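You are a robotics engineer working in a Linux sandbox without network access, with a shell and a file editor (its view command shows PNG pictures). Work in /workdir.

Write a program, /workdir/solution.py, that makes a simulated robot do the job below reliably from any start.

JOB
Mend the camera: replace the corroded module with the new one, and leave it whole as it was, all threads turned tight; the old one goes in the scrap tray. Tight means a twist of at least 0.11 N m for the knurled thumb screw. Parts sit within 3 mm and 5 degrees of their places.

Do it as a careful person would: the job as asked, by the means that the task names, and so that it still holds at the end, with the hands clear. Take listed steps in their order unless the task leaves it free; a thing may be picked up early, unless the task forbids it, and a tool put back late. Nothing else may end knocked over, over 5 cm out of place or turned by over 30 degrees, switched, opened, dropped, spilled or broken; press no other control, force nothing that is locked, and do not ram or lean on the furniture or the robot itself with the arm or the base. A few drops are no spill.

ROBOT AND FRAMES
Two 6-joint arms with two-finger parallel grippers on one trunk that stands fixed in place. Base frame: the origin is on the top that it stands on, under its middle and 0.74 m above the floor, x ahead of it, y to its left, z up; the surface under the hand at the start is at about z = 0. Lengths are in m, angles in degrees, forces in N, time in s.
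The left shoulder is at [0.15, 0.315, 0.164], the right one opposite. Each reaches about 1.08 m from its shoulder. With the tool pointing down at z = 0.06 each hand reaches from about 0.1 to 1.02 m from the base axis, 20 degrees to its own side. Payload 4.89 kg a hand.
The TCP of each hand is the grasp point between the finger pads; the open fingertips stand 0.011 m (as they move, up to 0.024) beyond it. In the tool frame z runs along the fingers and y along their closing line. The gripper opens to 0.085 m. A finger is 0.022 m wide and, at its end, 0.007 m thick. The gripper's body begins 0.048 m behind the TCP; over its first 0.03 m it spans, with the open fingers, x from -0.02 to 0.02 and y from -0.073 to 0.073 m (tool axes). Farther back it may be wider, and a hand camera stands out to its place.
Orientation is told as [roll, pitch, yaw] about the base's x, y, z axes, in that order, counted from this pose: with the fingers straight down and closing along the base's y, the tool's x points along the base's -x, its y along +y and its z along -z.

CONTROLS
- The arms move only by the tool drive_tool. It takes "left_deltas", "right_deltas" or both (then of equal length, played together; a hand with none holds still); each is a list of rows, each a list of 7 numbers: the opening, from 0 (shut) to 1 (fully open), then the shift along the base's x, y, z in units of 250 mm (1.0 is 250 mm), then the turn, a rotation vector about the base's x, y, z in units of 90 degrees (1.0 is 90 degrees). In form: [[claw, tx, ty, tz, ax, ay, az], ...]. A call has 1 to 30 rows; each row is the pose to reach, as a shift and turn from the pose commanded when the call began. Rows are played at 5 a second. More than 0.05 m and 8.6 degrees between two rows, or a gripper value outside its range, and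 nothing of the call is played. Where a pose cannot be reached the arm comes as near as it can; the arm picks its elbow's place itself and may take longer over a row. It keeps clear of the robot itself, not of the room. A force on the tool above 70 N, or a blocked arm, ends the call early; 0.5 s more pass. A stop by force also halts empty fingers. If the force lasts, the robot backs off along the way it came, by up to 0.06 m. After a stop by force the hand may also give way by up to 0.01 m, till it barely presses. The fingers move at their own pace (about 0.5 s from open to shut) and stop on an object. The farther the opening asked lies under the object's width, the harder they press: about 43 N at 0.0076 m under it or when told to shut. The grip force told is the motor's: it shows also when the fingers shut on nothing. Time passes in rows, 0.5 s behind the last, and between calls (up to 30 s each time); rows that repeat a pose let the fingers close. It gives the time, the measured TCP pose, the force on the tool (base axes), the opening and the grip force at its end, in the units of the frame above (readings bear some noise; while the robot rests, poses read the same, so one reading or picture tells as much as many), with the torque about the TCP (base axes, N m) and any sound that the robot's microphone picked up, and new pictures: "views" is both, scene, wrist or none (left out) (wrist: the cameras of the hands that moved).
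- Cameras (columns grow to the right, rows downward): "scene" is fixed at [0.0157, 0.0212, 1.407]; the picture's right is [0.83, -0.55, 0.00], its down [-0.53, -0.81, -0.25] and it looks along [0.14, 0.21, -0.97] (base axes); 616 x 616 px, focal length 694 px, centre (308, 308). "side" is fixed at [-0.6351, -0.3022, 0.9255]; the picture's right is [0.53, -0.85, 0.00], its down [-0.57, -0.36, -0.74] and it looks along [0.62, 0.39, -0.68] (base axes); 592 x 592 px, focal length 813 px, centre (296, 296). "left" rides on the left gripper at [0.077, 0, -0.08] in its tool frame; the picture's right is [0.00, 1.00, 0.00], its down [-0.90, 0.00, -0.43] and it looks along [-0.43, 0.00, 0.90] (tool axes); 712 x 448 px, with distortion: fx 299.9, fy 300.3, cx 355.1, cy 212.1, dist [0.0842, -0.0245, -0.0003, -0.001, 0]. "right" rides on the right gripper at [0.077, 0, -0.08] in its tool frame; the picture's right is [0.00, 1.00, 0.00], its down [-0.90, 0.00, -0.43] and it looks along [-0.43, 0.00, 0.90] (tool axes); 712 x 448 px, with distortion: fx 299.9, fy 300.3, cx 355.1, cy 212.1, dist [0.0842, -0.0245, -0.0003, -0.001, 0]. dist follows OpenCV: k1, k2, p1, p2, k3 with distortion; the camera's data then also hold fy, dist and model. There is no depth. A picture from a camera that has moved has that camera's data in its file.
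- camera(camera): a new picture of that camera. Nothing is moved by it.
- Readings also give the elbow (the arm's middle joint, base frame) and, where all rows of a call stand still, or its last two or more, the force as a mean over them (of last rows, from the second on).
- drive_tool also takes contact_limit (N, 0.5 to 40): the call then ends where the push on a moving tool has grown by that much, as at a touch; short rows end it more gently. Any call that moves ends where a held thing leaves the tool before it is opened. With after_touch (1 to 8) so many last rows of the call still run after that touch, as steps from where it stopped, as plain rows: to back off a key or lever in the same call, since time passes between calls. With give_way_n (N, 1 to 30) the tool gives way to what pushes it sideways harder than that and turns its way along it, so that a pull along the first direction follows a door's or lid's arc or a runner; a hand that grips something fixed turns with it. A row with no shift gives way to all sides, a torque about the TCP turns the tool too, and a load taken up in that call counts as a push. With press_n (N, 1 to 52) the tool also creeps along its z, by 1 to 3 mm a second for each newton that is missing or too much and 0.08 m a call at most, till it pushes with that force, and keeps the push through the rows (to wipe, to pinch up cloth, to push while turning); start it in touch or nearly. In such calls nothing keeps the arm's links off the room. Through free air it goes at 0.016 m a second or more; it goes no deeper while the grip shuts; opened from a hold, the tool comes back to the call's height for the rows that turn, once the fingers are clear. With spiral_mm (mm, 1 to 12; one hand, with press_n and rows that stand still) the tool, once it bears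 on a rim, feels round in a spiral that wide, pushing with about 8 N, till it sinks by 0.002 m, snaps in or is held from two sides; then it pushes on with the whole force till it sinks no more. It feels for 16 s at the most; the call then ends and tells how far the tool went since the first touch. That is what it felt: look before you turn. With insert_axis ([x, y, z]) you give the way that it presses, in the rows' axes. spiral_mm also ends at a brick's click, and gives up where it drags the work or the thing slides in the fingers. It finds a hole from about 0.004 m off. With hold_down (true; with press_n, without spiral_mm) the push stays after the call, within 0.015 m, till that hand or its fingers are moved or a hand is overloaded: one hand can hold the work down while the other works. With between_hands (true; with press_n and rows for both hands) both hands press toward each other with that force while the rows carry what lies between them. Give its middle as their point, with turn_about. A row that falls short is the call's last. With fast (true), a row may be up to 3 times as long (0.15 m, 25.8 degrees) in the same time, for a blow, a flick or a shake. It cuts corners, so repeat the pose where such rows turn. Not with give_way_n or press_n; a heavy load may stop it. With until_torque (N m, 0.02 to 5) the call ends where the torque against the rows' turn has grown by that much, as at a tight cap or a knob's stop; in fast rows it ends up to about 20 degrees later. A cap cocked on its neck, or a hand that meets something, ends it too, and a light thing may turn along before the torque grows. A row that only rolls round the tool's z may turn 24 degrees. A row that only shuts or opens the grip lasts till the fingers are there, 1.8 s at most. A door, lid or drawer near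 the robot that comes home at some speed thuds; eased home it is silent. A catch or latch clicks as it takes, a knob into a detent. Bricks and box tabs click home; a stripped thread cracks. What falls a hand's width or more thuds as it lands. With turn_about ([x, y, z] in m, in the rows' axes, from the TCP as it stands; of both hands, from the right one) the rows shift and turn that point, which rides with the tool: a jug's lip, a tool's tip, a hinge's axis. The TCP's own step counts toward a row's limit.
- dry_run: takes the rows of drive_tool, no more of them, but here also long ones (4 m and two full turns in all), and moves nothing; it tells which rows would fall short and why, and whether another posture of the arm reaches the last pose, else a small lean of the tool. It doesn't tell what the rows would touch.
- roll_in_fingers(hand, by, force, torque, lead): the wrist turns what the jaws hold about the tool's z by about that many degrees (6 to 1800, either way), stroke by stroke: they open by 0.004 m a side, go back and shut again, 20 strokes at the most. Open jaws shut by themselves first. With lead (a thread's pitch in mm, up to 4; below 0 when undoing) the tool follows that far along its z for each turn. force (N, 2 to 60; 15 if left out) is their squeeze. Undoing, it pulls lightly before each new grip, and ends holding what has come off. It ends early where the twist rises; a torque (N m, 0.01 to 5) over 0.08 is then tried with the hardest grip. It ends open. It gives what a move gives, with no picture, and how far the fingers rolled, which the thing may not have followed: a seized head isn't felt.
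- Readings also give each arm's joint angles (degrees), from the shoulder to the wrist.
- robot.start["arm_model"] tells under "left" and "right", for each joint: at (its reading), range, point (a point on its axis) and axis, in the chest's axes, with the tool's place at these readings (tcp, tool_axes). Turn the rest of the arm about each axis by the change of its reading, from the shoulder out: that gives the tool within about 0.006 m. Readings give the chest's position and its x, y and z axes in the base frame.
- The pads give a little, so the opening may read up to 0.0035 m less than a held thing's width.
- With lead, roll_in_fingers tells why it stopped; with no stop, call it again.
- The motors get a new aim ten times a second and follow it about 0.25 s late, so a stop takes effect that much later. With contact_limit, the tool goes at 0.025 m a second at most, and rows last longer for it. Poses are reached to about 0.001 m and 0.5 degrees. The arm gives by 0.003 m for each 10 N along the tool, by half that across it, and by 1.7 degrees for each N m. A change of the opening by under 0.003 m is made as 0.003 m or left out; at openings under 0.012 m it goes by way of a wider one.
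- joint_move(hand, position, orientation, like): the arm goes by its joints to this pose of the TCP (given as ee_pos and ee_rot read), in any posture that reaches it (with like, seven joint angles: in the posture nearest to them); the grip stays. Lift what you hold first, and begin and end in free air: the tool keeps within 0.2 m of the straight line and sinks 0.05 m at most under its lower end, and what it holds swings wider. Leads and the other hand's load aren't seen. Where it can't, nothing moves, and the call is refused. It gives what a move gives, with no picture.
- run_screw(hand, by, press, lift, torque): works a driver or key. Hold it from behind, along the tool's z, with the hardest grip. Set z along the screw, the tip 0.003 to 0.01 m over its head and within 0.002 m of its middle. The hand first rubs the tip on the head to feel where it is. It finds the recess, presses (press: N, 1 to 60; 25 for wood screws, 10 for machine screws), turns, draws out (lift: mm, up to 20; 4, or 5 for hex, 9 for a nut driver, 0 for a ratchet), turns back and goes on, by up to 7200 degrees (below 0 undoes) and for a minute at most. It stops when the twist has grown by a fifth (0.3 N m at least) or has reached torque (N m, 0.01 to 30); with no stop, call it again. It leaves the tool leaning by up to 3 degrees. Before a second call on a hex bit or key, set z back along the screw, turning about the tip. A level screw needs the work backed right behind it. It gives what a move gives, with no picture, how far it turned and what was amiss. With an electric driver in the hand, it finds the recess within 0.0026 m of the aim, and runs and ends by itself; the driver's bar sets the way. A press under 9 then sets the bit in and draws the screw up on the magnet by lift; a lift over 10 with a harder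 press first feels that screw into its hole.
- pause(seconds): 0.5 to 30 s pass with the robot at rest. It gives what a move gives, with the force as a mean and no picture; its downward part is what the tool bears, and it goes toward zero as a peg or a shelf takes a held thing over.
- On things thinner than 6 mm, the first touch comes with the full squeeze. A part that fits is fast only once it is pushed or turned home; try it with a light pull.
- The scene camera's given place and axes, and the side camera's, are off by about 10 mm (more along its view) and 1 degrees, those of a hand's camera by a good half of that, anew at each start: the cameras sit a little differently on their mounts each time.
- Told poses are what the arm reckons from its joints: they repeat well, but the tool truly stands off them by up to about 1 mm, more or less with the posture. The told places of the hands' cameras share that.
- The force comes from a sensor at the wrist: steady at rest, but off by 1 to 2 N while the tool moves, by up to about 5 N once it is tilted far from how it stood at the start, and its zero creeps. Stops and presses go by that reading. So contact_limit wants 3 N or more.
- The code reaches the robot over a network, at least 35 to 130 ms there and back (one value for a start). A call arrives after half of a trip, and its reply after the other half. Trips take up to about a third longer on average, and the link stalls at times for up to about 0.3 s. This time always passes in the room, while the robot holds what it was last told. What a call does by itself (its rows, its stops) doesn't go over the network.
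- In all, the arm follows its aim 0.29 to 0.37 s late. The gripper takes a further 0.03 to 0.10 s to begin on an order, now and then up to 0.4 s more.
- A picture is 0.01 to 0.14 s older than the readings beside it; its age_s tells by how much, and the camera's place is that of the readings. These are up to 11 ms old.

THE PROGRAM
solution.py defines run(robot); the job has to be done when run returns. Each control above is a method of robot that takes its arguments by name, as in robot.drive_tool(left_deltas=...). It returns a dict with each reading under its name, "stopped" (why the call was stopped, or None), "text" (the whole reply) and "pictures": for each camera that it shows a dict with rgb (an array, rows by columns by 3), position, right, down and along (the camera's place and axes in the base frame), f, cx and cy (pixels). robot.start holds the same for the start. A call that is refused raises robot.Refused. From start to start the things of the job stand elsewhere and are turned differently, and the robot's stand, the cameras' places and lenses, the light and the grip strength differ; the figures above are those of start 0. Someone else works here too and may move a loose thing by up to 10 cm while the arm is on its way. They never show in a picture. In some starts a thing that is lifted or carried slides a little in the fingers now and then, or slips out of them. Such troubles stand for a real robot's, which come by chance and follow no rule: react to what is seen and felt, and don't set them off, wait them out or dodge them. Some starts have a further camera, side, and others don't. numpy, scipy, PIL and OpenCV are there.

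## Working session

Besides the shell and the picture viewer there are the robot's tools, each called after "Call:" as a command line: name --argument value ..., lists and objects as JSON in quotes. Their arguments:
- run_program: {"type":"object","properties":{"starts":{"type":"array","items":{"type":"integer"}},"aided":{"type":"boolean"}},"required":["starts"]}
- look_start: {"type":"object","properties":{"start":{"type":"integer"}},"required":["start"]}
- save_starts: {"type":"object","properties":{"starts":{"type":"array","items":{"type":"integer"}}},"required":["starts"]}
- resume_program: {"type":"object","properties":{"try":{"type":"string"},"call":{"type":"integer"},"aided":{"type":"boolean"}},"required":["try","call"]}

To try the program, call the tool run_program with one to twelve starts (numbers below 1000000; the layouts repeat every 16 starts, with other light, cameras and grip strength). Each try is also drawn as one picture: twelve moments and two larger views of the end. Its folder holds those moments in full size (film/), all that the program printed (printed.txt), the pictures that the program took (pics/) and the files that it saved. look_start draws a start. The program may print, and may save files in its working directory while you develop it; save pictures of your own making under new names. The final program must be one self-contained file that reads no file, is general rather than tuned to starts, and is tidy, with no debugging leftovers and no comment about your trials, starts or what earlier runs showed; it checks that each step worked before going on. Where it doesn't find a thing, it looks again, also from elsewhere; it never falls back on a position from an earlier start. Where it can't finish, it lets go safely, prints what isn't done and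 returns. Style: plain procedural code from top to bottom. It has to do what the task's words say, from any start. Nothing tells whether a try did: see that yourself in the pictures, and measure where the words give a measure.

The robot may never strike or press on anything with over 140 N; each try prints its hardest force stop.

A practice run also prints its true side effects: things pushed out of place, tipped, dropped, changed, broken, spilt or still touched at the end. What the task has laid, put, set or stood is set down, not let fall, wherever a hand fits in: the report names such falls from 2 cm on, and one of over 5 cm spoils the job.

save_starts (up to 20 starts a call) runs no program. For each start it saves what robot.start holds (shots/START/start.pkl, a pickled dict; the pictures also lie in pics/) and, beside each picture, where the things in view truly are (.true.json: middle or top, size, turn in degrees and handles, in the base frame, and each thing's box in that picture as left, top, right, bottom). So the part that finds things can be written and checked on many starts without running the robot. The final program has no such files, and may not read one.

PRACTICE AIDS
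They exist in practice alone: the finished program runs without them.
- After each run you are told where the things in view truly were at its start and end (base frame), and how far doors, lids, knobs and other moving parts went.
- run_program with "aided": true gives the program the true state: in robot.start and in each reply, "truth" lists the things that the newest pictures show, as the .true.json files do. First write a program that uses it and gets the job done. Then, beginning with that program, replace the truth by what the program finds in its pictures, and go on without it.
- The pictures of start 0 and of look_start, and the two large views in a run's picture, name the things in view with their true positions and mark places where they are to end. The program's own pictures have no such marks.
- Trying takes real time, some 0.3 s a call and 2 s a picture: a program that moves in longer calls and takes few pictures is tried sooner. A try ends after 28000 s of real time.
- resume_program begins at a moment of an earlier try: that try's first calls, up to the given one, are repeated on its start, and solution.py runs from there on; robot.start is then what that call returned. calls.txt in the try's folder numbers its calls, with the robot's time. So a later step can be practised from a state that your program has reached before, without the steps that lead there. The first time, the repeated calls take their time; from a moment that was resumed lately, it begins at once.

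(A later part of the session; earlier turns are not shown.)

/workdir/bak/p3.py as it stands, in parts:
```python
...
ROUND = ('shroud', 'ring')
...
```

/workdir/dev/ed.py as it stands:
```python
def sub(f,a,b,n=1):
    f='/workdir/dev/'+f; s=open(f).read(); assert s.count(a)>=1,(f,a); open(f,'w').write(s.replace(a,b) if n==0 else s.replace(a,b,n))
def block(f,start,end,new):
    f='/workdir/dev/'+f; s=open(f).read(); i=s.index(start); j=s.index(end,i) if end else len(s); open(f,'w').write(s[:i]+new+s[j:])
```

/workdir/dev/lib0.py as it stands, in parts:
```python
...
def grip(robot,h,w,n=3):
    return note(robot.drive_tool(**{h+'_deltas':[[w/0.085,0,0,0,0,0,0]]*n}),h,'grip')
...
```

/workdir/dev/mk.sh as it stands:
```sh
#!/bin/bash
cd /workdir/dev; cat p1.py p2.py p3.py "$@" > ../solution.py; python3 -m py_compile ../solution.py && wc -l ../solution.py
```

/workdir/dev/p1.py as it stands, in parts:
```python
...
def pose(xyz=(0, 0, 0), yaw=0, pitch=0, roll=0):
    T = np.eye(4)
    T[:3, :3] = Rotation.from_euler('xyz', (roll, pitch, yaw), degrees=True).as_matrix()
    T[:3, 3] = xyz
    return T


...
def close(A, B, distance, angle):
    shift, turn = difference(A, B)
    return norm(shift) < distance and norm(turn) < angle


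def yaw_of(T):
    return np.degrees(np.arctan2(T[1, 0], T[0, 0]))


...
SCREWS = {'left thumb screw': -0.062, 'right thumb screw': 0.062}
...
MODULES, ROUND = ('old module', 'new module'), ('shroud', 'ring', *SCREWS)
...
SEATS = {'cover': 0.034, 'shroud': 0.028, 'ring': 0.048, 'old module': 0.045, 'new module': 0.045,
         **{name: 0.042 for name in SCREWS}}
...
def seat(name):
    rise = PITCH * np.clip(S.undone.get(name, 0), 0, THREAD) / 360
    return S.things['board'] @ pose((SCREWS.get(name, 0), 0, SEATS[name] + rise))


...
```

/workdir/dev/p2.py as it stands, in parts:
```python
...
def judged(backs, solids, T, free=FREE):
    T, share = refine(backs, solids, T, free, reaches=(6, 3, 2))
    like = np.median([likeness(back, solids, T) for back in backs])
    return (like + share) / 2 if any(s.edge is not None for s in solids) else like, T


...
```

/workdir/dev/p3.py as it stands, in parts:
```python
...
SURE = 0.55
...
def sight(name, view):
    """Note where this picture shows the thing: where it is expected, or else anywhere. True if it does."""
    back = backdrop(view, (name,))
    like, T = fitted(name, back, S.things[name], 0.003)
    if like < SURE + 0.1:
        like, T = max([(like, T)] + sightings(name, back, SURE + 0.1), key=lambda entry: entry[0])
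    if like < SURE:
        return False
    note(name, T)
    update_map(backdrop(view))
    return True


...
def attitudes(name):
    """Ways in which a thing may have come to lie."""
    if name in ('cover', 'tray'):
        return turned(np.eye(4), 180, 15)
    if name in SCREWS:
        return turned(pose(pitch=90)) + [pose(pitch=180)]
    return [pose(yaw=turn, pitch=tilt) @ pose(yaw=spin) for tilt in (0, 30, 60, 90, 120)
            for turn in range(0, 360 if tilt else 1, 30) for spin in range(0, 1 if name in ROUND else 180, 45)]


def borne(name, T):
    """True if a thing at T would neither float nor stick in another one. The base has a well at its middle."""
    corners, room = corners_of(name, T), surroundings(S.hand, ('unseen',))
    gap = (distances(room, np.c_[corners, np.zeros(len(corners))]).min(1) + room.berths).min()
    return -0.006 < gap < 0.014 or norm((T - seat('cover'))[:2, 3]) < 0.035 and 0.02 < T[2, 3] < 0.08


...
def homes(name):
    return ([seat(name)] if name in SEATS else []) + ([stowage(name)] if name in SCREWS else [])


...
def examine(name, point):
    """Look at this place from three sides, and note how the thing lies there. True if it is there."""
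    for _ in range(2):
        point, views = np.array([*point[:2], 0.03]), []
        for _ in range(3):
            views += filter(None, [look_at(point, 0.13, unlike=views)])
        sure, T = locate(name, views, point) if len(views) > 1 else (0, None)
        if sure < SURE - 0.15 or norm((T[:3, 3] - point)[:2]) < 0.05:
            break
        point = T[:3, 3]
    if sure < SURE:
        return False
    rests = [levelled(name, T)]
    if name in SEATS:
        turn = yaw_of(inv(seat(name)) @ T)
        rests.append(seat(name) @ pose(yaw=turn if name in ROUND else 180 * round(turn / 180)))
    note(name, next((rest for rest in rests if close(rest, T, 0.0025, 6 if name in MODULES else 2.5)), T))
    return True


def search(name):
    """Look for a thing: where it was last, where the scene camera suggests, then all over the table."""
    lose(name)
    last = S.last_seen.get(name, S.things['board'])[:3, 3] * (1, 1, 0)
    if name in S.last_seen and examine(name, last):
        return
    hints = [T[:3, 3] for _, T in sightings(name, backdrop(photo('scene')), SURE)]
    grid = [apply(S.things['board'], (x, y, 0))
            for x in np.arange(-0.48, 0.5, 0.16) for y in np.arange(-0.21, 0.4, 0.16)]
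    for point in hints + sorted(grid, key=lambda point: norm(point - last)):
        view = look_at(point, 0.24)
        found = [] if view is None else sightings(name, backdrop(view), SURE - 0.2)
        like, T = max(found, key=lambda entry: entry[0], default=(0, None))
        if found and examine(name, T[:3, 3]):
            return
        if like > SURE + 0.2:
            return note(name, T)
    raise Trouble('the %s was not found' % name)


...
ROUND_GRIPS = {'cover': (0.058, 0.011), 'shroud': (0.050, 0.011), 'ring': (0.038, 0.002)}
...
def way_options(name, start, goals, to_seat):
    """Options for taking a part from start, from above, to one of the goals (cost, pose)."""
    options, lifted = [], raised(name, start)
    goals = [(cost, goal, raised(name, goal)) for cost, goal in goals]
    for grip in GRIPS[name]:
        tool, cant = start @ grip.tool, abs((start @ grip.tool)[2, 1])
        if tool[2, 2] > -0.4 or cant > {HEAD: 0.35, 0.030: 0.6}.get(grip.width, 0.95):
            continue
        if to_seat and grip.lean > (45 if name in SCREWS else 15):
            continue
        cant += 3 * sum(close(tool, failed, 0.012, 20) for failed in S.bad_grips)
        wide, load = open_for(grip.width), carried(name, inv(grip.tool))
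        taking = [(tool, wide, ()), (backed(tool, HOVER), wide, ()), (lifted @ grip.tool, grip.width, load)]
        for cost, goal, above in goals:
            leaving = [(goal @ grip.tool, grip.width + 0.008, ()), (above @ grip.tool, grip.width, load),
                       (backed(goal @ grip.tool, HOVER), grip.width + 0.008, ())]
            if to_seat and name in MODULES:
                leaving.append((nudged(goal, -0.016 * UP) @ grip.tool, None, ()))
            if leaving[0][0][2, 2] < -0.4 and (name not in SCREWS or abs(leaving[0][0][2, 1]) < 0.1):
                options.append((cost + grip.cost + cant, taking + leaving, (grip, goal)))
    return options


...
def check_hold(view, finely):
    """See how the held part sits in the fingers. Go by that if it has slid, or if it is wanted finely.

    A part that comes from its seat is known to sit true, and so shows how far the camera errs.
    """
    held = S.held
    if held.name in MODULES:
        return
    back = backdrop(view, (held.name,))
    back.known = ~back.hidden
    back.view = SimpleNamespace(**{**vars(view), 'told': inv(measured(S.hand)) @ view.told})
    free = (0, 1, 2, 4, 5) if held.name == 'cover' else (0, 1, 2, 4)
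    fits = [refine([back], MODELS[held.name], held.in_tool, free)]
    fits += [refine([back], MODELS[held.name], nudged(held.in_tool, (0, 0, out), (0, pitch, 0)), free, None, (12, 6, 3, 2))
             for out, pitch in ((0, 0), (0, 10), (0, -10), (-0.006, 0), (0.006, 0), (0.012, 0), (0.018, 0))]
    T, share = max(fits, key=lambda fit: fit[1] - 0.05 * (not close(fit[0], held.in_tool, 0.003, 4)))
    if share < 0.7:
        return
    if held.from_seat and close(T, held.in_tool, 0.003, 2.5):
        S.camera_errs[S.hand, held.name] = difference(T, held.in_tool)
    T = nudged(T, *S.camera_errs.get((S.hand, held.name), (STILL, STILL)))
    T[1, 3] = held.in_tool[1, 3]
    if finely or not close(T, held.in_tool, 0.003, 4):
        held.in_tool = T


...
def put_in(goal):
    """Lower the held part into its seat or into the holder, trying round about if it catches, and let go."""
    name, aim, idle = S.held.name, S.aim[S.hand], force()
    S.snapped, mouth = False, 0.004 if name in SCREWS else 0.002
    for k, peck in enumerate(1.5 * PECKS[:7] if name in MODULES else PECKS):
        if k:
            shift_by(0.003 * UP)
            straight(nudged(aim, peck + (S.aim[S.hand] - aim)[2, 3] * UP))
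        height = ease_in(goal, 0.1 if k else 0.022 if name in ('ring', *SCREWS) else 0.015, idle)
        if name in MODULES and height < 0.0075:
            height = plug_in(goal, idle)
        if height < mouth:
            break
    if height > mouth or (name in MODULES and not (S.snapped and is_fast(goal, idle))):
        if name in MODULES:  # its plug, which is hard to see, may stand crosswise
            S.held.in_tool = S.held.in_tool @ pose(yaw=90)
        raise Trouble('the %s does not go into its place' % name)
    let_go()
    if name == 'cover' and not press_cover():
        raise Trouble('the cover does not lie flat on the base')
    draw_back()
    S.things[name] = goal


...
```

```bash
cd /workdir; cat > /tmp/e.py <<'E'
exec(open('/workdir/dev/ed.py').read())
sub('p3.py', '''    if like < SURE + 0.1:
        like, T = max(''', '''    if like < SURE + 0.1 and name not in SCREWS:
        like, T = max(''')
sub('p3.py', '''        if like > SURE + 0.2:
            return note''', '''        if like > SURE + 0.2 and name not in SCREWS:
            return note''')
sub('p3.py', '''    return -0.006 < gap < 0.014 or norm(''', '''    if name in SCREWS:
        return -0.005 < gap < 0.005 or any(close(T, home, 0.003, 181) for home in homes(name))
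    return -0.006 < gap < 0.014 or norm(''')
sub('p3.py', '''    if name in SEATS:
        turn = yaw_of(inv(seat(name)) @ T)
        rests.append(seat(name) @ pose(yaw=turn if name in ROUND else 180 * round(turn / 180)))
''', '''    for home in homes(name):
        turn = yaw_of(inv(home) @ T)
        rests.append(home @ pose(yaw=turn if name in ROUND else 180 * round(turn / 180)))
''')
sub('p3.py', '''    if held.name in MODULES:
        return
    back = ''', '''    if held.name not in ROUND_GRIPS:
        return
    back = ''')
sub('p3.py', "0.004 if name in SCREWS else 0.002", "0.007 if name in SCREWS else 0.002")
sub('p3.py', '''                options.append((cost + grip.cost + cant, taking + leaving, (grip, goal)))''',
'''                low_camera = -2 * min(tool[2, 0], leaving[0][0][2, 0], 0) * (name in SCREWS)
                options.append((cost + grip.cost + cant + low_camera, taking + leaving, (grip, goal)))''')
sub('p2.py', '''    return (like + share) / 2 if any(''', '''    if len(solids) == 3 and solids[0].colour == 'metal':
        return min(like, share + 0.1), T
    return (like + share) / 2 if any(''')
E
python3 /tmp/e.py; cat > dev/loop.py <<'E'
_DROPS = {'left thumb screw': 1, 'right thumb screw': 1, 'most': 99}
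_job0 = _job
def _job():
    steps = _job0()[:5]
    for k in range(1):
        for where in ('seat', 'table'):
            steps += [('%s %s' % (where, name), bring, name, where) for name in SCREWS]
    return steps
E
cat dev/mocks.sh; sed -n 1,200p dev/mock.py
```

```text
#!/bin/bash
export OMP_NUM_THREADS=1; cd /workdir
(timeout 570 python3 dev/mock.py 0 1 2 3 4 5 6 7 "$@" > /tmp/m1.txt 2>&1 &  timeout 570 python3 dev/mock.py 8 9 10 11 12 13 14 15 "$@" > /tmp/m2.txt 2>&1; wait); cat /tmp/m1.txt /tmp/m2.txt | sed 's/Not done.*//; s/Mishap: /M:/g; s/np.float64//g' | cut -c1-${W:-260}
"""A kinematic stand-in for the robot, to try the program's logic offline.  mock.py START.. [slip=K] [move=K] [seed=N] [-v]"""
import sys, pickle, json, time, traceback
SRC = ''.join(open('/workdir/dev/p%d.py' % k).read() for k in (1, 2, 3))
exec(SRC)
np.set_printoptions(precision=3, suppress=True, linewidth=200)
RGB = {'table': (85, 105, 128), 'wood': (190, 150, 90), 'white': (190, 188, 180), 'dark': (42, 42, 40), 'metal': (160, 160, 160), 'steel': (150, 150, 148), 'green': (20, 75, 35), 'red': (160, 45, 45), 'rust': (110, 70, 35), 'any': (170, 165, 150), 'hollow': (16, 16, 15), None: (120, 120, 122)}
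def layout(s):
    d = pickle.load(open('/workdir/shots/%d/start.pkl' % s, 'rb')); T = {}
    for c in d['pictures']:
        for t in json.load(open('/workdir/shots/%d/pics/000_%s.true.json' % (s, c)))['things']: T[t['name']] = t
    T.setdefault('leaflet', dict(centre=[-0.31, -0.02, 0], yaw=105))
    return d, T
class Refused(Exception): pass
class Mock:
    Refused = Refused
    def __init__(s, n, o):
        d, T = layout(n); s.d, s.o, s.rng = d, o, np.random.default_rng(o.get('seed', 0) + n)
        flat = lambda t, z=0: pose((*t.get('centre', t.get('top'))[:2], z), t['yaw'])
        B = flat(T['dome cover']); s.B = B
        if (inv(B) @ flat(T['leaflet']))[1, 3] < 0: B = s.B = B @ pose(yaw=180)
        s.W = {k: B for k in ('table', 'board', 'cradle', 'wall')}; s.W['holder'] = B @ HOLDER
        s.W.update({k: B @ pose((SCREWS.get(k, 0), 0, z)) for k, z in SEATS.items()})
        s.W.update({'tray': flat(T['scrap']), 'leaflet': flat(T['leaflet']), 'new module': flat(T['new module'], 0.015) @ pose(pitch=90), 'stand': np.eye(4)})
        if o.get('flip'): s.W['new module'] = s.W['new module'] @ pose(yaw=90)
        s.cmd = {h: pose(d[h + '_ee_pos'], *d[h + '_ee_rot'][::-1]) @ FINGERS_DOWN for h in SIDES}
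        s.act = dict(s.cmd); s.w = {h: OPEN for h in SIDES}; s.held = None; s.und = {x: 0.0 for x in SCREWS}
        s.t = 0; s.calls = 0; s.F = np.zeros(3); s.Tz = 0; s.screw = None; s.picks = 0; s.warn = {}; s.plug = True; s.carried = 0; s.looks = 0
        s.start = dict(d); s.start['pictures'] = {c: d['pictures'][c] for c in d['pictures'] if c in ('scene', 'side')}
    def note(s, *a):
        if s.o.get('v'): print('    [mock]', *a)
    def reply(s, stopped=None, text=''):
        r = dict(t=s.t, stopped=stopped, text=text + "on the row's line" * (stopped == 'touch'))
        for h in SIDES:
            T = s.act[h] @ inv(FINGERS_DOWN); r[h + '_ee_pos'] = T[:3, 3].tolist(); r[h + '_ee_rot'] = Rotation.from_matrix(T[:3, :3]).as_euler('xyz', degrees=True).tolist()
            r[h + '_force'] = s.F.tolist(); r[h + '_torque'] = [0, 0, s.Tz]; r[h + '_gripper_width'] = s.w[h]; r[h + '_joint angles'] = s.d[h + '_joint angles']
        return r
    def floor(s, name, T):
        p = (inv(s.B) @ T)[:3, 3]; low = corners_of(name, T)[:, 2].min() - T[2, 3]
        if name in SCREWS and T[2, 2] > 0.99:
            if np.hypot(p[0] - SCREWS[name], p[1]) < 0.002: return 0.042 + PITCH * max(s.und[name], 0) / 360
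            if np.hypot(p[0] + 0.21 - 0.025 * np.sign(SCREWS[name]), p[1] + 0.033) < 0.002: return 0.018
        if np.hypot(*p[:2]) < 0.004 and T[2, 2] > 0.99:
            if name in MODULES and abs(wrapped(yaw_of(T) - yaw_of(s.B), 180)) > 8: return SEATS[name] + 0.008
            return SEATS[name]
        if abs(p[0]) < 0.1 and abs(p[1]) < 0.065: return 0.066 - low
        q = (inv(s.W['tray']) @ T)[:3, 3]
        for k in ('cover', 'shroud', 'ring', 'new module', 'old module'):
            if k != name and norm((s.W[k] - T)[:2, 3]) < 0.03: return corners_of(k, s.W[k])[:, 2].max() - low
        return (0.004 if abs(q[0]) < 0.05 and abs(q[1]) < 0.035 else 0.025 if abs(q[0]) < 0.08 and abs(q[1]) < 0.065 else 0) - low
    def rest(s, name):
        T = s.W[name]; fall = T[2, 3] - s.floor(name, T); s.W[name] = nudged(T, -fall * UP)
        if fall > 0.02: s.warn['fall ' + name] = round(fall, 3)
    def spot(s, name, T, r):
        for _ in range(300):
            a = s.rng.uniform(0, 6.28); N = nudged(T, np.array([np.cos(a), np.sin(a), 0]) * s.rng.uniform(0.2, 1) * r * (1 + _ / 50), UP * s.rng.uniform(-1, 1) * s.o.get('turn', 0))
            N[2, 3] -= corners_of(name, N)[:, 2].min()
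            P = corners_of(name, N) * (1, 1, 0) + 0.004 * UP
            if s.dist(np.c_[P, np.zeros(len(P))], (name, 'table')).min() > 0.012 and abs((inv(s.B) @ N)[1, 3] - 0.1) < 0.36: return N
        return T
    def dist(s, balls, skip):
        keep = S.things; S.things = {k: v for k, v in s.W.items() if k not in skip}; s.names = list(S.things)
        h = S.hand; room = surroundings(h); S.things = keep
        return distances(room, balls) + room.berths[:, None]
    def fingers(s, h, w):
        T = s.act[h]
        if s.held and s.held[2] == h:
            if w > s.w[h]: name = s.held[0]; s.held = None; s.rest(name); s.note('released', name, (inv(s.B) @ s.W[name])[:3, 3])
            else: return
        s.screw = None
        if w < 0.016 and 'roll' in [f.name for f in traceback.extract_stack()] or 'undo_screw' in [f.name for f in traceback.extract_stack()] and w < 0.016:
            for x in SCREWS:
                if norm(apply(s.W[x], (0, 0, 0.0275)) - T[:3, 3]) < 0.007: s.screw, s.w[h] = x, 0.0165; return
        for name in SEATS:
            if norm((s.W[name] - T)[:3, 3]) < 0.06:
                for g in GRIPS[name]:
                    if w < g.width <= s.w[h] + 0.001 and close(s.W[name] @ g.tool, T, 0.006, 12):
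                        s.w[h] = g.width; s.held = (name, inv(T) @ s.W[name], h); s.picks += 1; s.carried = 0; s.note('gripped', name); return
        s.w[h] = w
    def drive_tool(s, contact_limit=None, until_torque=None, press_n=None, spiral_mm=None, insert_axis=None, **k):
        (key, rows), = k.items(); h = key.split('_')[0]; T0, last = s.cmd[h], np.zeros(7); s.calls += 1; s.t += 0.6
        if not 1 <= len(rows) <= 30: raise Refused('rows %d' % len(rows))
        for r in np.array(rows):
            step = (Rotation.from_rotvec(r[4:] * 90, degrees=True) * Rotation.from_rotvec(last[4:] * 90, degrees=True).inv()).as_rotvec(degrees=True)
            if not 0 <= r[0] <= 1 or norm(r[1:4] - last[1:4]) * 0.25 > 0.05 or norm(step) > (24 if norm(np.cross(step, T0[:3, 2])) < 0.5 else 8.6): raise Refused('row too long %s %s' % (r, last))
            last = r
        if s.o.get('move') == s.calls or s.o.get('moves') and s.rng.uniform() < s.o['moves'] / 1000:
            loose = [n for n in ('tray', 'new module', 'cover', 'shroud', 'ring', *SCREWS) if s.W[n][2, 3] < 0.022 and not (s.held and s.held[0] == n) and norm((s.W[n] - s.act[h])[:3, 3]) > 0.09
                     and not (n == 'tray' and norm((s.W[n] - s.W['old module'])[:2, 3]) < 0.06)]
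            if loose: n = s.rng.choice(loose); s.W[n] = s.spot(n, s.W[n], 0.1); s.warn['moved %s %d' % (n, s.calls)] = 1; s.note('MOVED', n)
        if press_n:
            s.t += 12; name = s.held[0]; p = (inv(s.B) @ s.W[name])[:3, 3]
            return s.reply('spiral')
        for r in np.array(rows):
            s.t += 0.2; T = nudged(T0, r[1:4] * 0.25, r[4:] * 90); j = inverse(h, T)
            if j is None: s.warn['unreachable'] = s.calls; return s.reply(None, 'out of reach')
            s.fingers(h, r[0] * OPEN); before = s.act[h]; s.cmd[h] = s.act[h] = T; s.F = np.zeros(3); s.Tz = 0
            if s.screw is not None:
                x = s.screw; s.und[x] = min(s.und[x] + difference(before, T)[1][2], 6.2 * 360); s.Tz = max(-s.und[x], 0) * 0.07 / 30; s.W[x] = s.B @ pose((SCREWS[x], 0, 0.042 + PITCH * max(s.und[x], 0) / 360))
                if s.und[x] < 6.1 * 360 and T[2, 3] > 0.0775 and contact_limit: return s.reply('touch')
                if until_torque and s.Tz > until_torque: return s.reply('torque')
            if s.held and s.held[2] == h:
                name = s.held[0]; P = T @ s.held[1]; z = s.floor(name, P); over = z - P[2, 3]
                fast = (name in MODULES and abs(s.W[name][2, 3] - 0.045) < 1e-4 and abs(z - 0.045) < 1e-4 and over > -0.005) or (name in SCREWS and s.und[name] < 6.1 * 360)
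                if over > 0 or fast:
                    s.act[h] = nudged(T, over * UP); s.F = over * 3300 * UP; P = s.act[h] @ s.held[1]
                s.carried += norm((P - s.W[name])[:3, 3]); s.W[name] = P
                if contact_limit and abs(s.F[2]) > contact_limit: s.cmd[h] = nudged(s.act[h], -0.0005 * UP * np.sign(s.F[2])); s.F = np.sign(s.F) * 1.5; return s.reply('touch')
                if abs(s.F[2]) > 70: s.warn['force'] = s.calls; s.cmd[h] = s.act[h]; return s.reply('force')
                if s.o.get('slip') == s.picks and s.carried > s.o.get('after', 150) / 1000 and not s.warn.get('slipped'):
                    s.warn['slipped'] = name; s.held = None; s.w[h] = r[0] * OPEN
                    R = resting(name, P, P[:3, 3] * (1, 1, 0), [0])[0] if name not in (*MODULES, *SCREWS) else pose(P[:3, 3], s.rng.uniform(0, 360)) @ RESTS[name][s.rng.integers(len(RESTS[name]))]
                    s.W[name] = s.spot(name, R, 0.04); s.note('SLIPPED', name)
                if s.o.get('slide') == s.picks and s.carried > 0.1 and not s.warn.get('slid'):
                    s.warn['slid'] = name; s.held = (name, pose((s.rng.choice([-1, 1]) * 0.006, 0, 0.003)) @ s.held[1], h)
            if not s.held and contact_limit and 0.06 < s.w[h] < 0.07 and close(s.W['cover'], s.B @ pose((0, 0, 0.034)), 0.004, 181) and apply(T, (0, 0, fingertips(s.w[h])))[2] < 0.0415: s.cmd[h] = s.act[h] = before; return s.reply('touch')
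            balls = np.vstack(arm_balls(h, j, s.w[h])[3:])
            g = s.dist(balls, [s.held[0]] if s.held else []).min(1)
            for n, v in zip(s.names, g):
                if v < -0.0025 and not (n in ('cover', *SCREWS) and s.w[h] < 0.04):
                    if contact_limit: s.cmd[h] = s.act[h] = before; return s.reply('touch')
                    s.warn['hit ' + n] = (s.calls, round(v, 3))
        return s.reply(None, 'snap' * bool(s.held and s.held[0] == 'new module' and abs(s.W['new module'][2, 3] - 0.045) < 1e-4 and s.F[2] > 0))
    def camera(s, camera):
        s.calls += 1; s.looks += 1; s.t += 0.1; p = dict(s.d['pictures'][camera]); p.pop('dist', None)
        if camera in SIDES:
            C = s.act[camera] @ np.array([[0, -0.9024, -0.431, 0.077], [1, 0, 0, 0], [0, -0.431, 0.9024, -0.08], [0, 0, 0, 1]])
            p.update(position=C[:3, 3], right=C[:3, 0], down=C[:3, 1], along=C[:3, 2])
        told = np.eye(4); told[:3] = np.c_[p['right'], p['down'], p['along'], p['position']]
        H, Wd = p['rgb'].shape[:2]; K = np.array([[2 * p['f'], 0, 2 * p['cx'] + 0.5], [0, 2 * p.get('fy', p['f']), 2 * p['cy'] + 0.5], [0, 0, 1]])
        v = SimpleNamespace(camera='x', told=told @ pose((0.004, -0.006, 0.005), 0.5, 0.4, -0.3), K=K, blank=np.zeros((2 * H, 2 * Wd), bool))
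        im = np.full((2 * H, 2 * Wd, 3), 150, np.uint8)
        for n in sorted([k for k in s.W if k != 'wall'], key=lambda n: 1 if s.held and s.held[0] == n else 0.001 if n in ('leaflet', 'stand') else corners_of(n, s.W[n])[:, 2].max() - 0.02 * (n in MODULES)):
            sh, box = paint(v, MODELS[n], s.W[n], 0); m = sh >= 0
            im[box][m] = np.array([RGB[x.colour] if n != 'ring' else [(16, 62, 28), (22, 80, 38), (25, 35, 40), (25, 35, 40)][k] for k, x in enumerate(MODELS[n])] + [(70, 88, 108)], np.uint8)[sh[m]]
            if n == 'ring' and apply(inv(s.W[n]), eye(v)[:3, 3])[2] > 0.01:
                for a in range(0, 360, 30):
                    sh, box = paint(v, [disc('any', 4, 9.6, 10.5, x=13, frame=pose(yaw=a))], s.W[n], 0); im[box][sh >= 0] = (120, 90, 130)
        p['rgb'] = cv2.resize(im, (Wd, H), interpolation=cv2.INTER_AREA)
        if s.o.get('save'): cv2.imwrite('/tmp/mock%03d.png' % s.looks, p['rgb'][..., ::-1])
        return dict(pictures={camera: p})
if __name__ == '__main__':
    o = {a.split('=')[0]: int(a.split('=')[1]) for a in sys.argv[1:] if '=' in a}; o['v'] = '-v' in sys.argv
    import builtins
    for n in [int(a) for a in sys.argv[1:] if a.isdigit()]:
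        out = []
        def print(*a): out.append(' '.join(map(str, a))); o['v'] and builtins.print(*a)
        plans = []
        if '_plan' not in globals(): _plan = plan
        def plan(*a):
            r = _plan(*a); plans.append('%s:%s%d' % (a[0][:3], r[0][0], r[1].lean) + ('e' if r[1].width == 0.042 else '')); return r
        if '_locate' not in globals(): _locate = locate
        def locate(name, *a):
            r = _locate(name, *a); d = difference(m.W[name], r[1] if r[1] is not None else np.eye(4))
            o['v'] and builtins.print('    LOCATE', name, '%.2f' % r[0], 'err', d[0] * 1000, d[1], 'true', (inv(m.B) @ m.W[name])[:3, 3]); return r
        if '_check_hold' not in globals(): _check_hold = check_hold
        def check_hold(view, finely):
            a = difference(m.W[S.held.name], held_pose()); _check_hold(view, finely); d = difference(m.W[S.held.name], held_pose())
            o['v'] and builtins.print('    HOLD', S.held.name, finely, 'err', a[0] * 1000, a[1], '->', d[0] * 1000, d[1])
        if '_fitted' not in globals(): _fitted = fitted
        def fitted(name, *a):
            r = _fitted(name, *a); d = difference(m.W[name], r[1])
            o['v'] and builtins.print('    FIT', name, '%.2f' % r[0], 'err', d[0] * 1000, d[1], 'pic', m.looks); return r
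        vars(S).clear(); m = Mock(n, o); t = time.time()
        try: run(m)
        except Exception: out.append('CRASH ' + ' '.join(traceback.format_exc()[-400:].split()))
        ok = all(close(m.W[k], m.B @ pose((SCREWS.get(k, 0), 0, SEATS[k])), 0.004, 181) for k in SEATS if k != 'old module') and norm((m.W['tray'] - m.W['old module'])[:2, 3]) < 0.04 and max(m.und.values()) < -50 and not m.held
        builtins.print(n, 'OK' if ok else 'FAIL', 't=%d calls=%d looks=%d cpu=%d' % (m.t, m.calls, m.looks, time.time() - t), ' '.join(p for p in plans if p[-2:] not in ('l0', 'r0') or p[4] != S.hands[0][0]), m.warn or '', *[l for l in out if not l.startswith(('Done', 'The '))], flush=True)
```

```bash
cd /workdir; dev/mk.sh harness.py loop.py; (W=230 dev/mocks.sh > /tmp/mocks.txt 2>&1 &)
```

```text
1874 ../solution.py
```

Call:
run_program --starts '[64,65,66,67,68,70]' --aided true

```text
start 64: the program ran to its end; ended at 1417 s after 583 calls; force stops 0; side effects: none; picture: runs/036_start64/film.png
truly, at the start (base frame, m): infrared lamp ring middle [0.154, 0.199, 0.053], turned -135.0 degrees; lens shroud middle [0.154, 0.199, 0.046], turned -135.0 degrees; dome cover middle [0.154, 0.199, 0.062], turned -135.0 degrees; new module middle [0.107, 0.282, 0.015], turned -72.0 degrees; knurled thumb screw middle [0.198, 0.243, 0.043], turned -135.0 degrees; knurled thumb screw middle [0.11, 0.156, 0.043], turned -135.0 degrees; corroded module middle [0.154, 0.199, 0.045], turned -135.0 degrees; scrap top [0.06, -0.107, 0.004], turned -136.0 degrees; leaflet middle [0.41, -0.006, 0.133], turned -128.0 degrees; scrap tray middle [0.06, -0.107, 0.013], turned -136.0 degrees
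truly, at the end (base frame, m): infrared lamp ring middle [0.154, 0.199, 0.053], turned -135.0 degrees; lens shroud middle [0.154, 0.199, 0.046], turned -135.0 degrees; dome cover middle [0.154, 0.199, 0.062], turned -135.0 degrees; new module middle [0.107, 0.282, 0.015], turned -72.0 degrees; knurled thumb screw middle [0.198, 0.243, 0.047], turned 150.0 degrees; knurled thumb screw middle [0.151, 0.162, 0.057], turned -3.0 degrees; corroded module middle [0.154, 0.199, 0.045], turned -135.0 degrees; scrap top [0.06, -0.107, 0.004], turned -136.0 degrees; leaflet middle [0.41, -0.006, 0.133], turned -128.0 degrees; scrap tray middle [0.06, -0.107, 0.013], turned -136.0 degrees
  DROP left thumb screw lift
Mishap: the left thumb screw slipped out of the fingers
  DROP right thumb screw lift
Mishap: the right thumb screw slipped out of the fingers
Mishap: the right thumb screw is stuck
  DROP left thumb screw go
Mishap: the left thumb screw slipped out of the fingers
Mishap: the fingers missed the left thumb screw
Mishap: the fingers missed the left thumb screw
Mishap: the fingers missed the left thumb screw
  DROP right thumb screw go
Mishap: the right thumb screw slipped out of the fingers
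Mishap: there is no room to move the right thumb screw
Mishap: there is no room to move the right thumb screw
Mishap: there is no room to move the right thumb screw
Mishap: there is no room to move the right thumb screw
Mishap: there is no room to move the right thumb screw
Stopped: there is no room to move the right thumb screw. Not done: seat right thumb screw; table left thumb screw; table right thumb screw.

start 65: the program ran to its end; ended at 481 s after 214 calls; force stops 0; side effects: none; picture: runs/036_start65/film.png
truly, at the start (base frame, m): infrared lamp ring middle [0.225, -0.27, 0.053], turned -45.0 degrees; lens shroud middle [0.225, -0.27, 0.046], turned -45.0 degrees; dome cover middle [0.225, -0.27, 0.062], turned -45.0 degrees; new module middle [0.35, -0.369, 0.015], turned 146.0 degrees; knurled thumb screw middle [0.181, -0.226, 0.043], turned -45.0 degrees; knurled thumb screw middle [0.269, -0.314, 0.043], turned -45.0 degrees; corroded module middle [0.225, -0.27, 0.045], turned -45.0 degrees; scrap top [0.53, -0.409, 0.004], turned -83.0 degrees; leaflet middle [0.457, -0.058, 0.133], turned -44.0 degrees
truly, at the end (base frame, m): infrared lamp ring middle [0.225, -0.27, 0.053], turned -45.0 degrees; lens shroud middle [0.225, -0.27, 0.046], turned -45.0 degrees; dome cover middle [0.225, -0.27, 0.062], turned -45.0 degrees; new module middle [0.35, -0.369, 0.015], turned 146.0 degrees; knurled thumb screw middle [-0.007, -0.164, 0.015], turned 36.0 degrees; knurled thumb screw middle [0.07, -0.162, 0.021], turned 113.0 degrees; corroded module middle [0.225, -0.27, 0.045], turned -45.0 degrees; scrap top [0.53, -0.409, 0.004], turned -83.0 degrees; leaflet middle [0.457, -0.058, 0.133], turned -44.0 degrees
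  DROP left thumb screw lift
Mishap: the left thumb screw slipped out of the fingers
  DROP right thumb screw go
Mishap: the right thumb screw slipped out of the fingers
  DROP left thumb screw lift
Mishap: the left thumb screw slipped out of the fingers
Mishap: there is no room to move the left thumb screw
Mishap: there is no room to move the left thumb screw
Mishap: there is no room to move the left thumb screw
Mishap: there is no room to move the left thumb screw
Mishap: there is no room to move the left thumb screw
Stopped: there is no room to move the left thumb screw. Not done: seat left thumb screw; seat right thumb screw; table left thumb screw; table right thumb screw.

start 66: the program ran to its end; ended at 307 s after 124 calls; force stops 0; side effects: none; picture: runs/036_start66/film.png
truly, at the start (base frame, m): infrared lamp ring middle [0.118, 0.2, 0.053], turned -90.0 degrees; lens shroud middle [0.118, 0.2, 0.046], turned -90.0 degrees; dome cover middle [0.118, 0.2, 0.062], turned -90.0 degrees; new module middle [-0.049, 0.156, 0.015], turned -163.0 degrees; knurled thumb screw middle [0.118, 0.262, 0.043], turned -90.0 degrees; knurled thumb screw middle [0.118, 0.138, 0.043], turned -90.0 degrees; corroded module middle [0.118, 0.2, 0.045], turned -90.0 degrees; scrap top [0.221, -0.018, 0.004], turned -16.0 degrees; leaflet middle [0.354, 0.315, 0.133], turned -70.0 degrees
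truly, at the end (base frame, m): infrared lamp ring middle [0.118, 0.2, 0.053], turned -90.0 degrees; lens shroud middle [0.118, 0.2, 0.046], turned -90.0 degrees; dome cover middle [0.118, 0.2, 0.062], turned -90.0 degrees; new module middle [-0.049, 0.156, 0.015], turned -163.0 degrees; knurled thumb screw middle [0.118, 0.262, 0.047], turned 29.0 degrees; knurled thumb screw middle [0.118, 0.138, 0.043], turned -90.0 degrees; corroded module middle [0.118, 0.2, 0.045], turned -90.0 degrees; scrap top [0.221, -0.018, 0.004], turned -16.0 degrees; leaflet middle [0.354, 0.315, 0.133], turned -70.0 degrees; scrap tray middle [0.221, -0.018, 0.013], turned -16.0 degrees
  DROP left thumb screw go
Mishap: the left thumb screw slipped out of the fingers
Mishap: there is no room to move the left thumb screw
Mishap: there is no room to move the left thumb screw
Mishap: there is no room to move the left thumb screw
Mishap: there is no room to move the left thumb screw
Mishap: there is no room to move the left thumb screw
Stopped: there is no room to move the left thumb screw. Not done: take off the left thumb screw; take off the right thumb screw; seat left thumb screw; seat right thumb screw; table left thumb screw; table right thumb screw.

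start 67: the program ran to its end; ended at 452 s after 203 calls; force stops 0; side effects: none; picture: runs/036_start67/film.png
truly, at the start (base frame, m): infrared lamp ring middle [0.225, -0.27, 0.053], turned -45.0 degrees; lens shroud middle [0.225, -0.27, 0.046], turned -45.0 degrees; dome cover middle [0.225, -0.27, 0.062], turned -45.0 degrees; new module middle [0.185, -0.408, 0.015], turned -97.0 degrees; knurled thumb screw middle [0.181, -0.226, 0.043], turned -45.0 degrees; knurled thumb screw middle [0.269, -0.314, 0.043], turned -45.0 degrees; corroded module middle [0.225, -0.27, 0.045], turned -45.0 degrees; scrap top [0.518, -0.373, 0.004], turned -78.0 degrees; leaflet middle [0.327, -0.007, 0.133], turned -49.0 degrees; scrap tray middle [0.518, -0.373, 0.013], turned -78.0 degrees
truly, at the end (base frame, m): infrared lamp ring middle [0.225, -0.27, 0.053], turned -45.0 degrees; lens shroud middle [0.225, -0.27, 0.046], turned -45.0 degrees; dome cover middle [0.225, -0.27, 0.062], turned -45.0 degrees; new module middle [0.185, -0.408, 0.015], turned -97.0 degrees; knurled thumb screw middle [0.144, -0.145, 0.015], turned 50.0 degrees; knurled thumb screw middle [0.07, -0.163, 0.021], turned 108.0 degrees; corroded module middle [0.225, -0.27, 0.045], turned -45.0 degrees; scrap top [0.518, -0.373, 0.004], turned -78.0 degrees; leaflet middle [0.327, -0.007, 0.133], turned -49.0 degrees
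  DROP left thumb screw lift
Mishap: the left thumb screw slipped out of the fingers
  DROP right thumb screw lift
Mishap: the right thumb screw slipped out of the fingers
  DROP left thumb screw go
Mishap: the left thumb screw slipped out of the fingers
Mishap: there is no room to move the left thumb screw
Mishap: there is no room to move the left thumb screw
Mishap: there is no room to move the left thumb screw
Mishap: there is no room to move the left thumb screw
Mishap: there is no room to move the left thumb screw
Stopped: there is no room to move the left thumb screw. Not done: seat left thumb screw; seat right thumb screw; table left thumb screw; table right thumb screw.

start 68: the program ran to its end; ended at 645 s after 316 calls; force stops 0; side effects: none; picture: runs/036_start68/film.png
truly, at the start (base frame, m): infrared lamp ring middle [0.225, -0.27, 0.053], turned -45.0 degrees; lens shroud middle [0.225, -0.27, 0.046], turned -45.0 degrees; dome cover middle [0.225, -0.27, 0.062], turned -45.0 degrees; new module middle [0.356, -0.221, 0.015], turned 115.0 degrees; knurled thumb screw middle [0.181, -0.226, 0.043], turned -45.0 degrees; knurled thumb screw middle [0.269, -0.314, 0.043], turned -45.0 degrees; corroded module middle [0.225, -0.27, 0.045], turned -45.0 degrees; scrap top [0.462, -0.394, 0.004], turned -26.0 degrees; leaflet middle [0.469, -0.037, 0.133], turned -50.0 degrees; scrap tray middle [0.462, -0.394, 0.013], turned -26.0 degrees
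truly, at the end (base frame, m): infrared lamp ring middle [0.225, -0.27, 0.053], turned -45.0 degrees; lens shroud middle [0.225, -0.27, 0.046], turned -45.0 degrees; dome cover middle [0.225, -0.27, 0.062], turned -45.0 degrees; new module middle [0.356, -0.221, 0.015], turned 115.0 degrees; knurled thumb screw middle [0.217, -0.218, 0.057], turned -2.0 degrees; knurled thumb screw middle [0.375, -0.386, 0.008], turned 130.0 degrees; corroded module middle [0.225, -0.27, 0.045], turned -45.0 degrees; scrap top [0.462, -0.394, 0.004], turned -26.0 degrees; scrap tray middle [0.462, -0.394, 0.013], turned -26.0 degrees; leaflet middle [0.469, -0.037, 0.133], turned -50.0 degrees
  DROP left thumb screw lift
Mishap: the left thumb screw slipped out of the fingers
Mishap: the left thumb screw slipped out of the fingers
  DROP right thumb screw lift
Mishap: the right thumb screw slipped out of the fingers
  DROP left thumb screw lift
Mishap: the left thumb screw slipped out of the fingers
  DROP right thumb screw lower
Mishap: the right thumb screw slipped out of the fingers
Mishap: there is no room to move the right thumb screw
Mishap: there is no room to move the right thumb screw
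Mishap: there is no room to move the right thumb screw
Mishap: there is no room to move the right thumb screw
Mishap: there is no room to move the right thumb screw
Stopped: there is no room to move the right thumb screw. Not done: seat right thumb screw; table left thumb screw; table right thumb screw.

start 70: the program ran to its end; ended at 720 s after 339 calls; force stops 0; side effects: none; picture: runs/036_start70/film.png
truly, at the start (base frame, m): infrared lamp ring middle [0.26, -0.306, 0.053], turned -45.0 degrees; lens shroud middle [0.26, -0.306, 0.046], turned -45.0 degrees; dome cover middle [0.26, -0.306, 0.062], turned -45.0 degrees; new module middle [0.248, -0.494, 0.015], turned -58.0 degrees; knurled thumb screw middle [0.216, -0.262, 0.043], turned -45.0 degrees; knurled thumb screw middle [0.304, -0.349, 0.043], turned -45.0 degrees; corroded module middle [0.26, -0.306, 0.045], turned -45.0 degrees; scrap top [0.571, -0.441, 0.004], turned -77.0 degrees; leaflet middle [0.35, 0.017, 0.133], turned -45.0 degrees
truly, at the end (base frame, m): infrared lamp ring middle [0.26, -0.306, 0.053], turned -45.0 degrees; lens shroud middle [0.26, -0.306, 0.046], turned -45.0 degrees; dome cover middle [0.26, -0.306, 0.062], turned -45.0 degrees; new module middle [0.248, -0.494, 0.015], turned -58.0 degrees; knurled thumb screw middle [0.158, -0.111, 0.015], turned -12.0 degrees; knurled thumb screw middle [0.473, -0.3, 0.015], turned -44.0 degrees; corroded module middle [0.26, -0.306, 0.045], turned -45.0 degrees; scrap top [0.571, -0.441, 0.004], turned -77.0 degrees; leaflet middle [0.35, 0.017, 0.133], turned -45.0 degrees
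  DROP left thumb screw lower
Mishap: the left thumb screw slipped out of the fingers
Mishap: the fingers missed the left thumb screw
  DROP right thumb screw lower
Mishap: the right thumb screw slipped out of the fingers
  DROP left thumb screw go
Mishap: the left thumb screw slipped out of the fingers
Mishap: the fingers missed the left thumb screw
Mishap: the fingers missed the left thumb screw
Mishap: there is no room to move the left thumb screw
Mishap: there is no room to move the left thumb screw
Mishap: there is no room to move the left thumb screw
Stopped: there is no room to move the left thumb screw. Not done: seat left thumb screw; seat right thumb screw; table left thumb screw; table right thumb screw.
```

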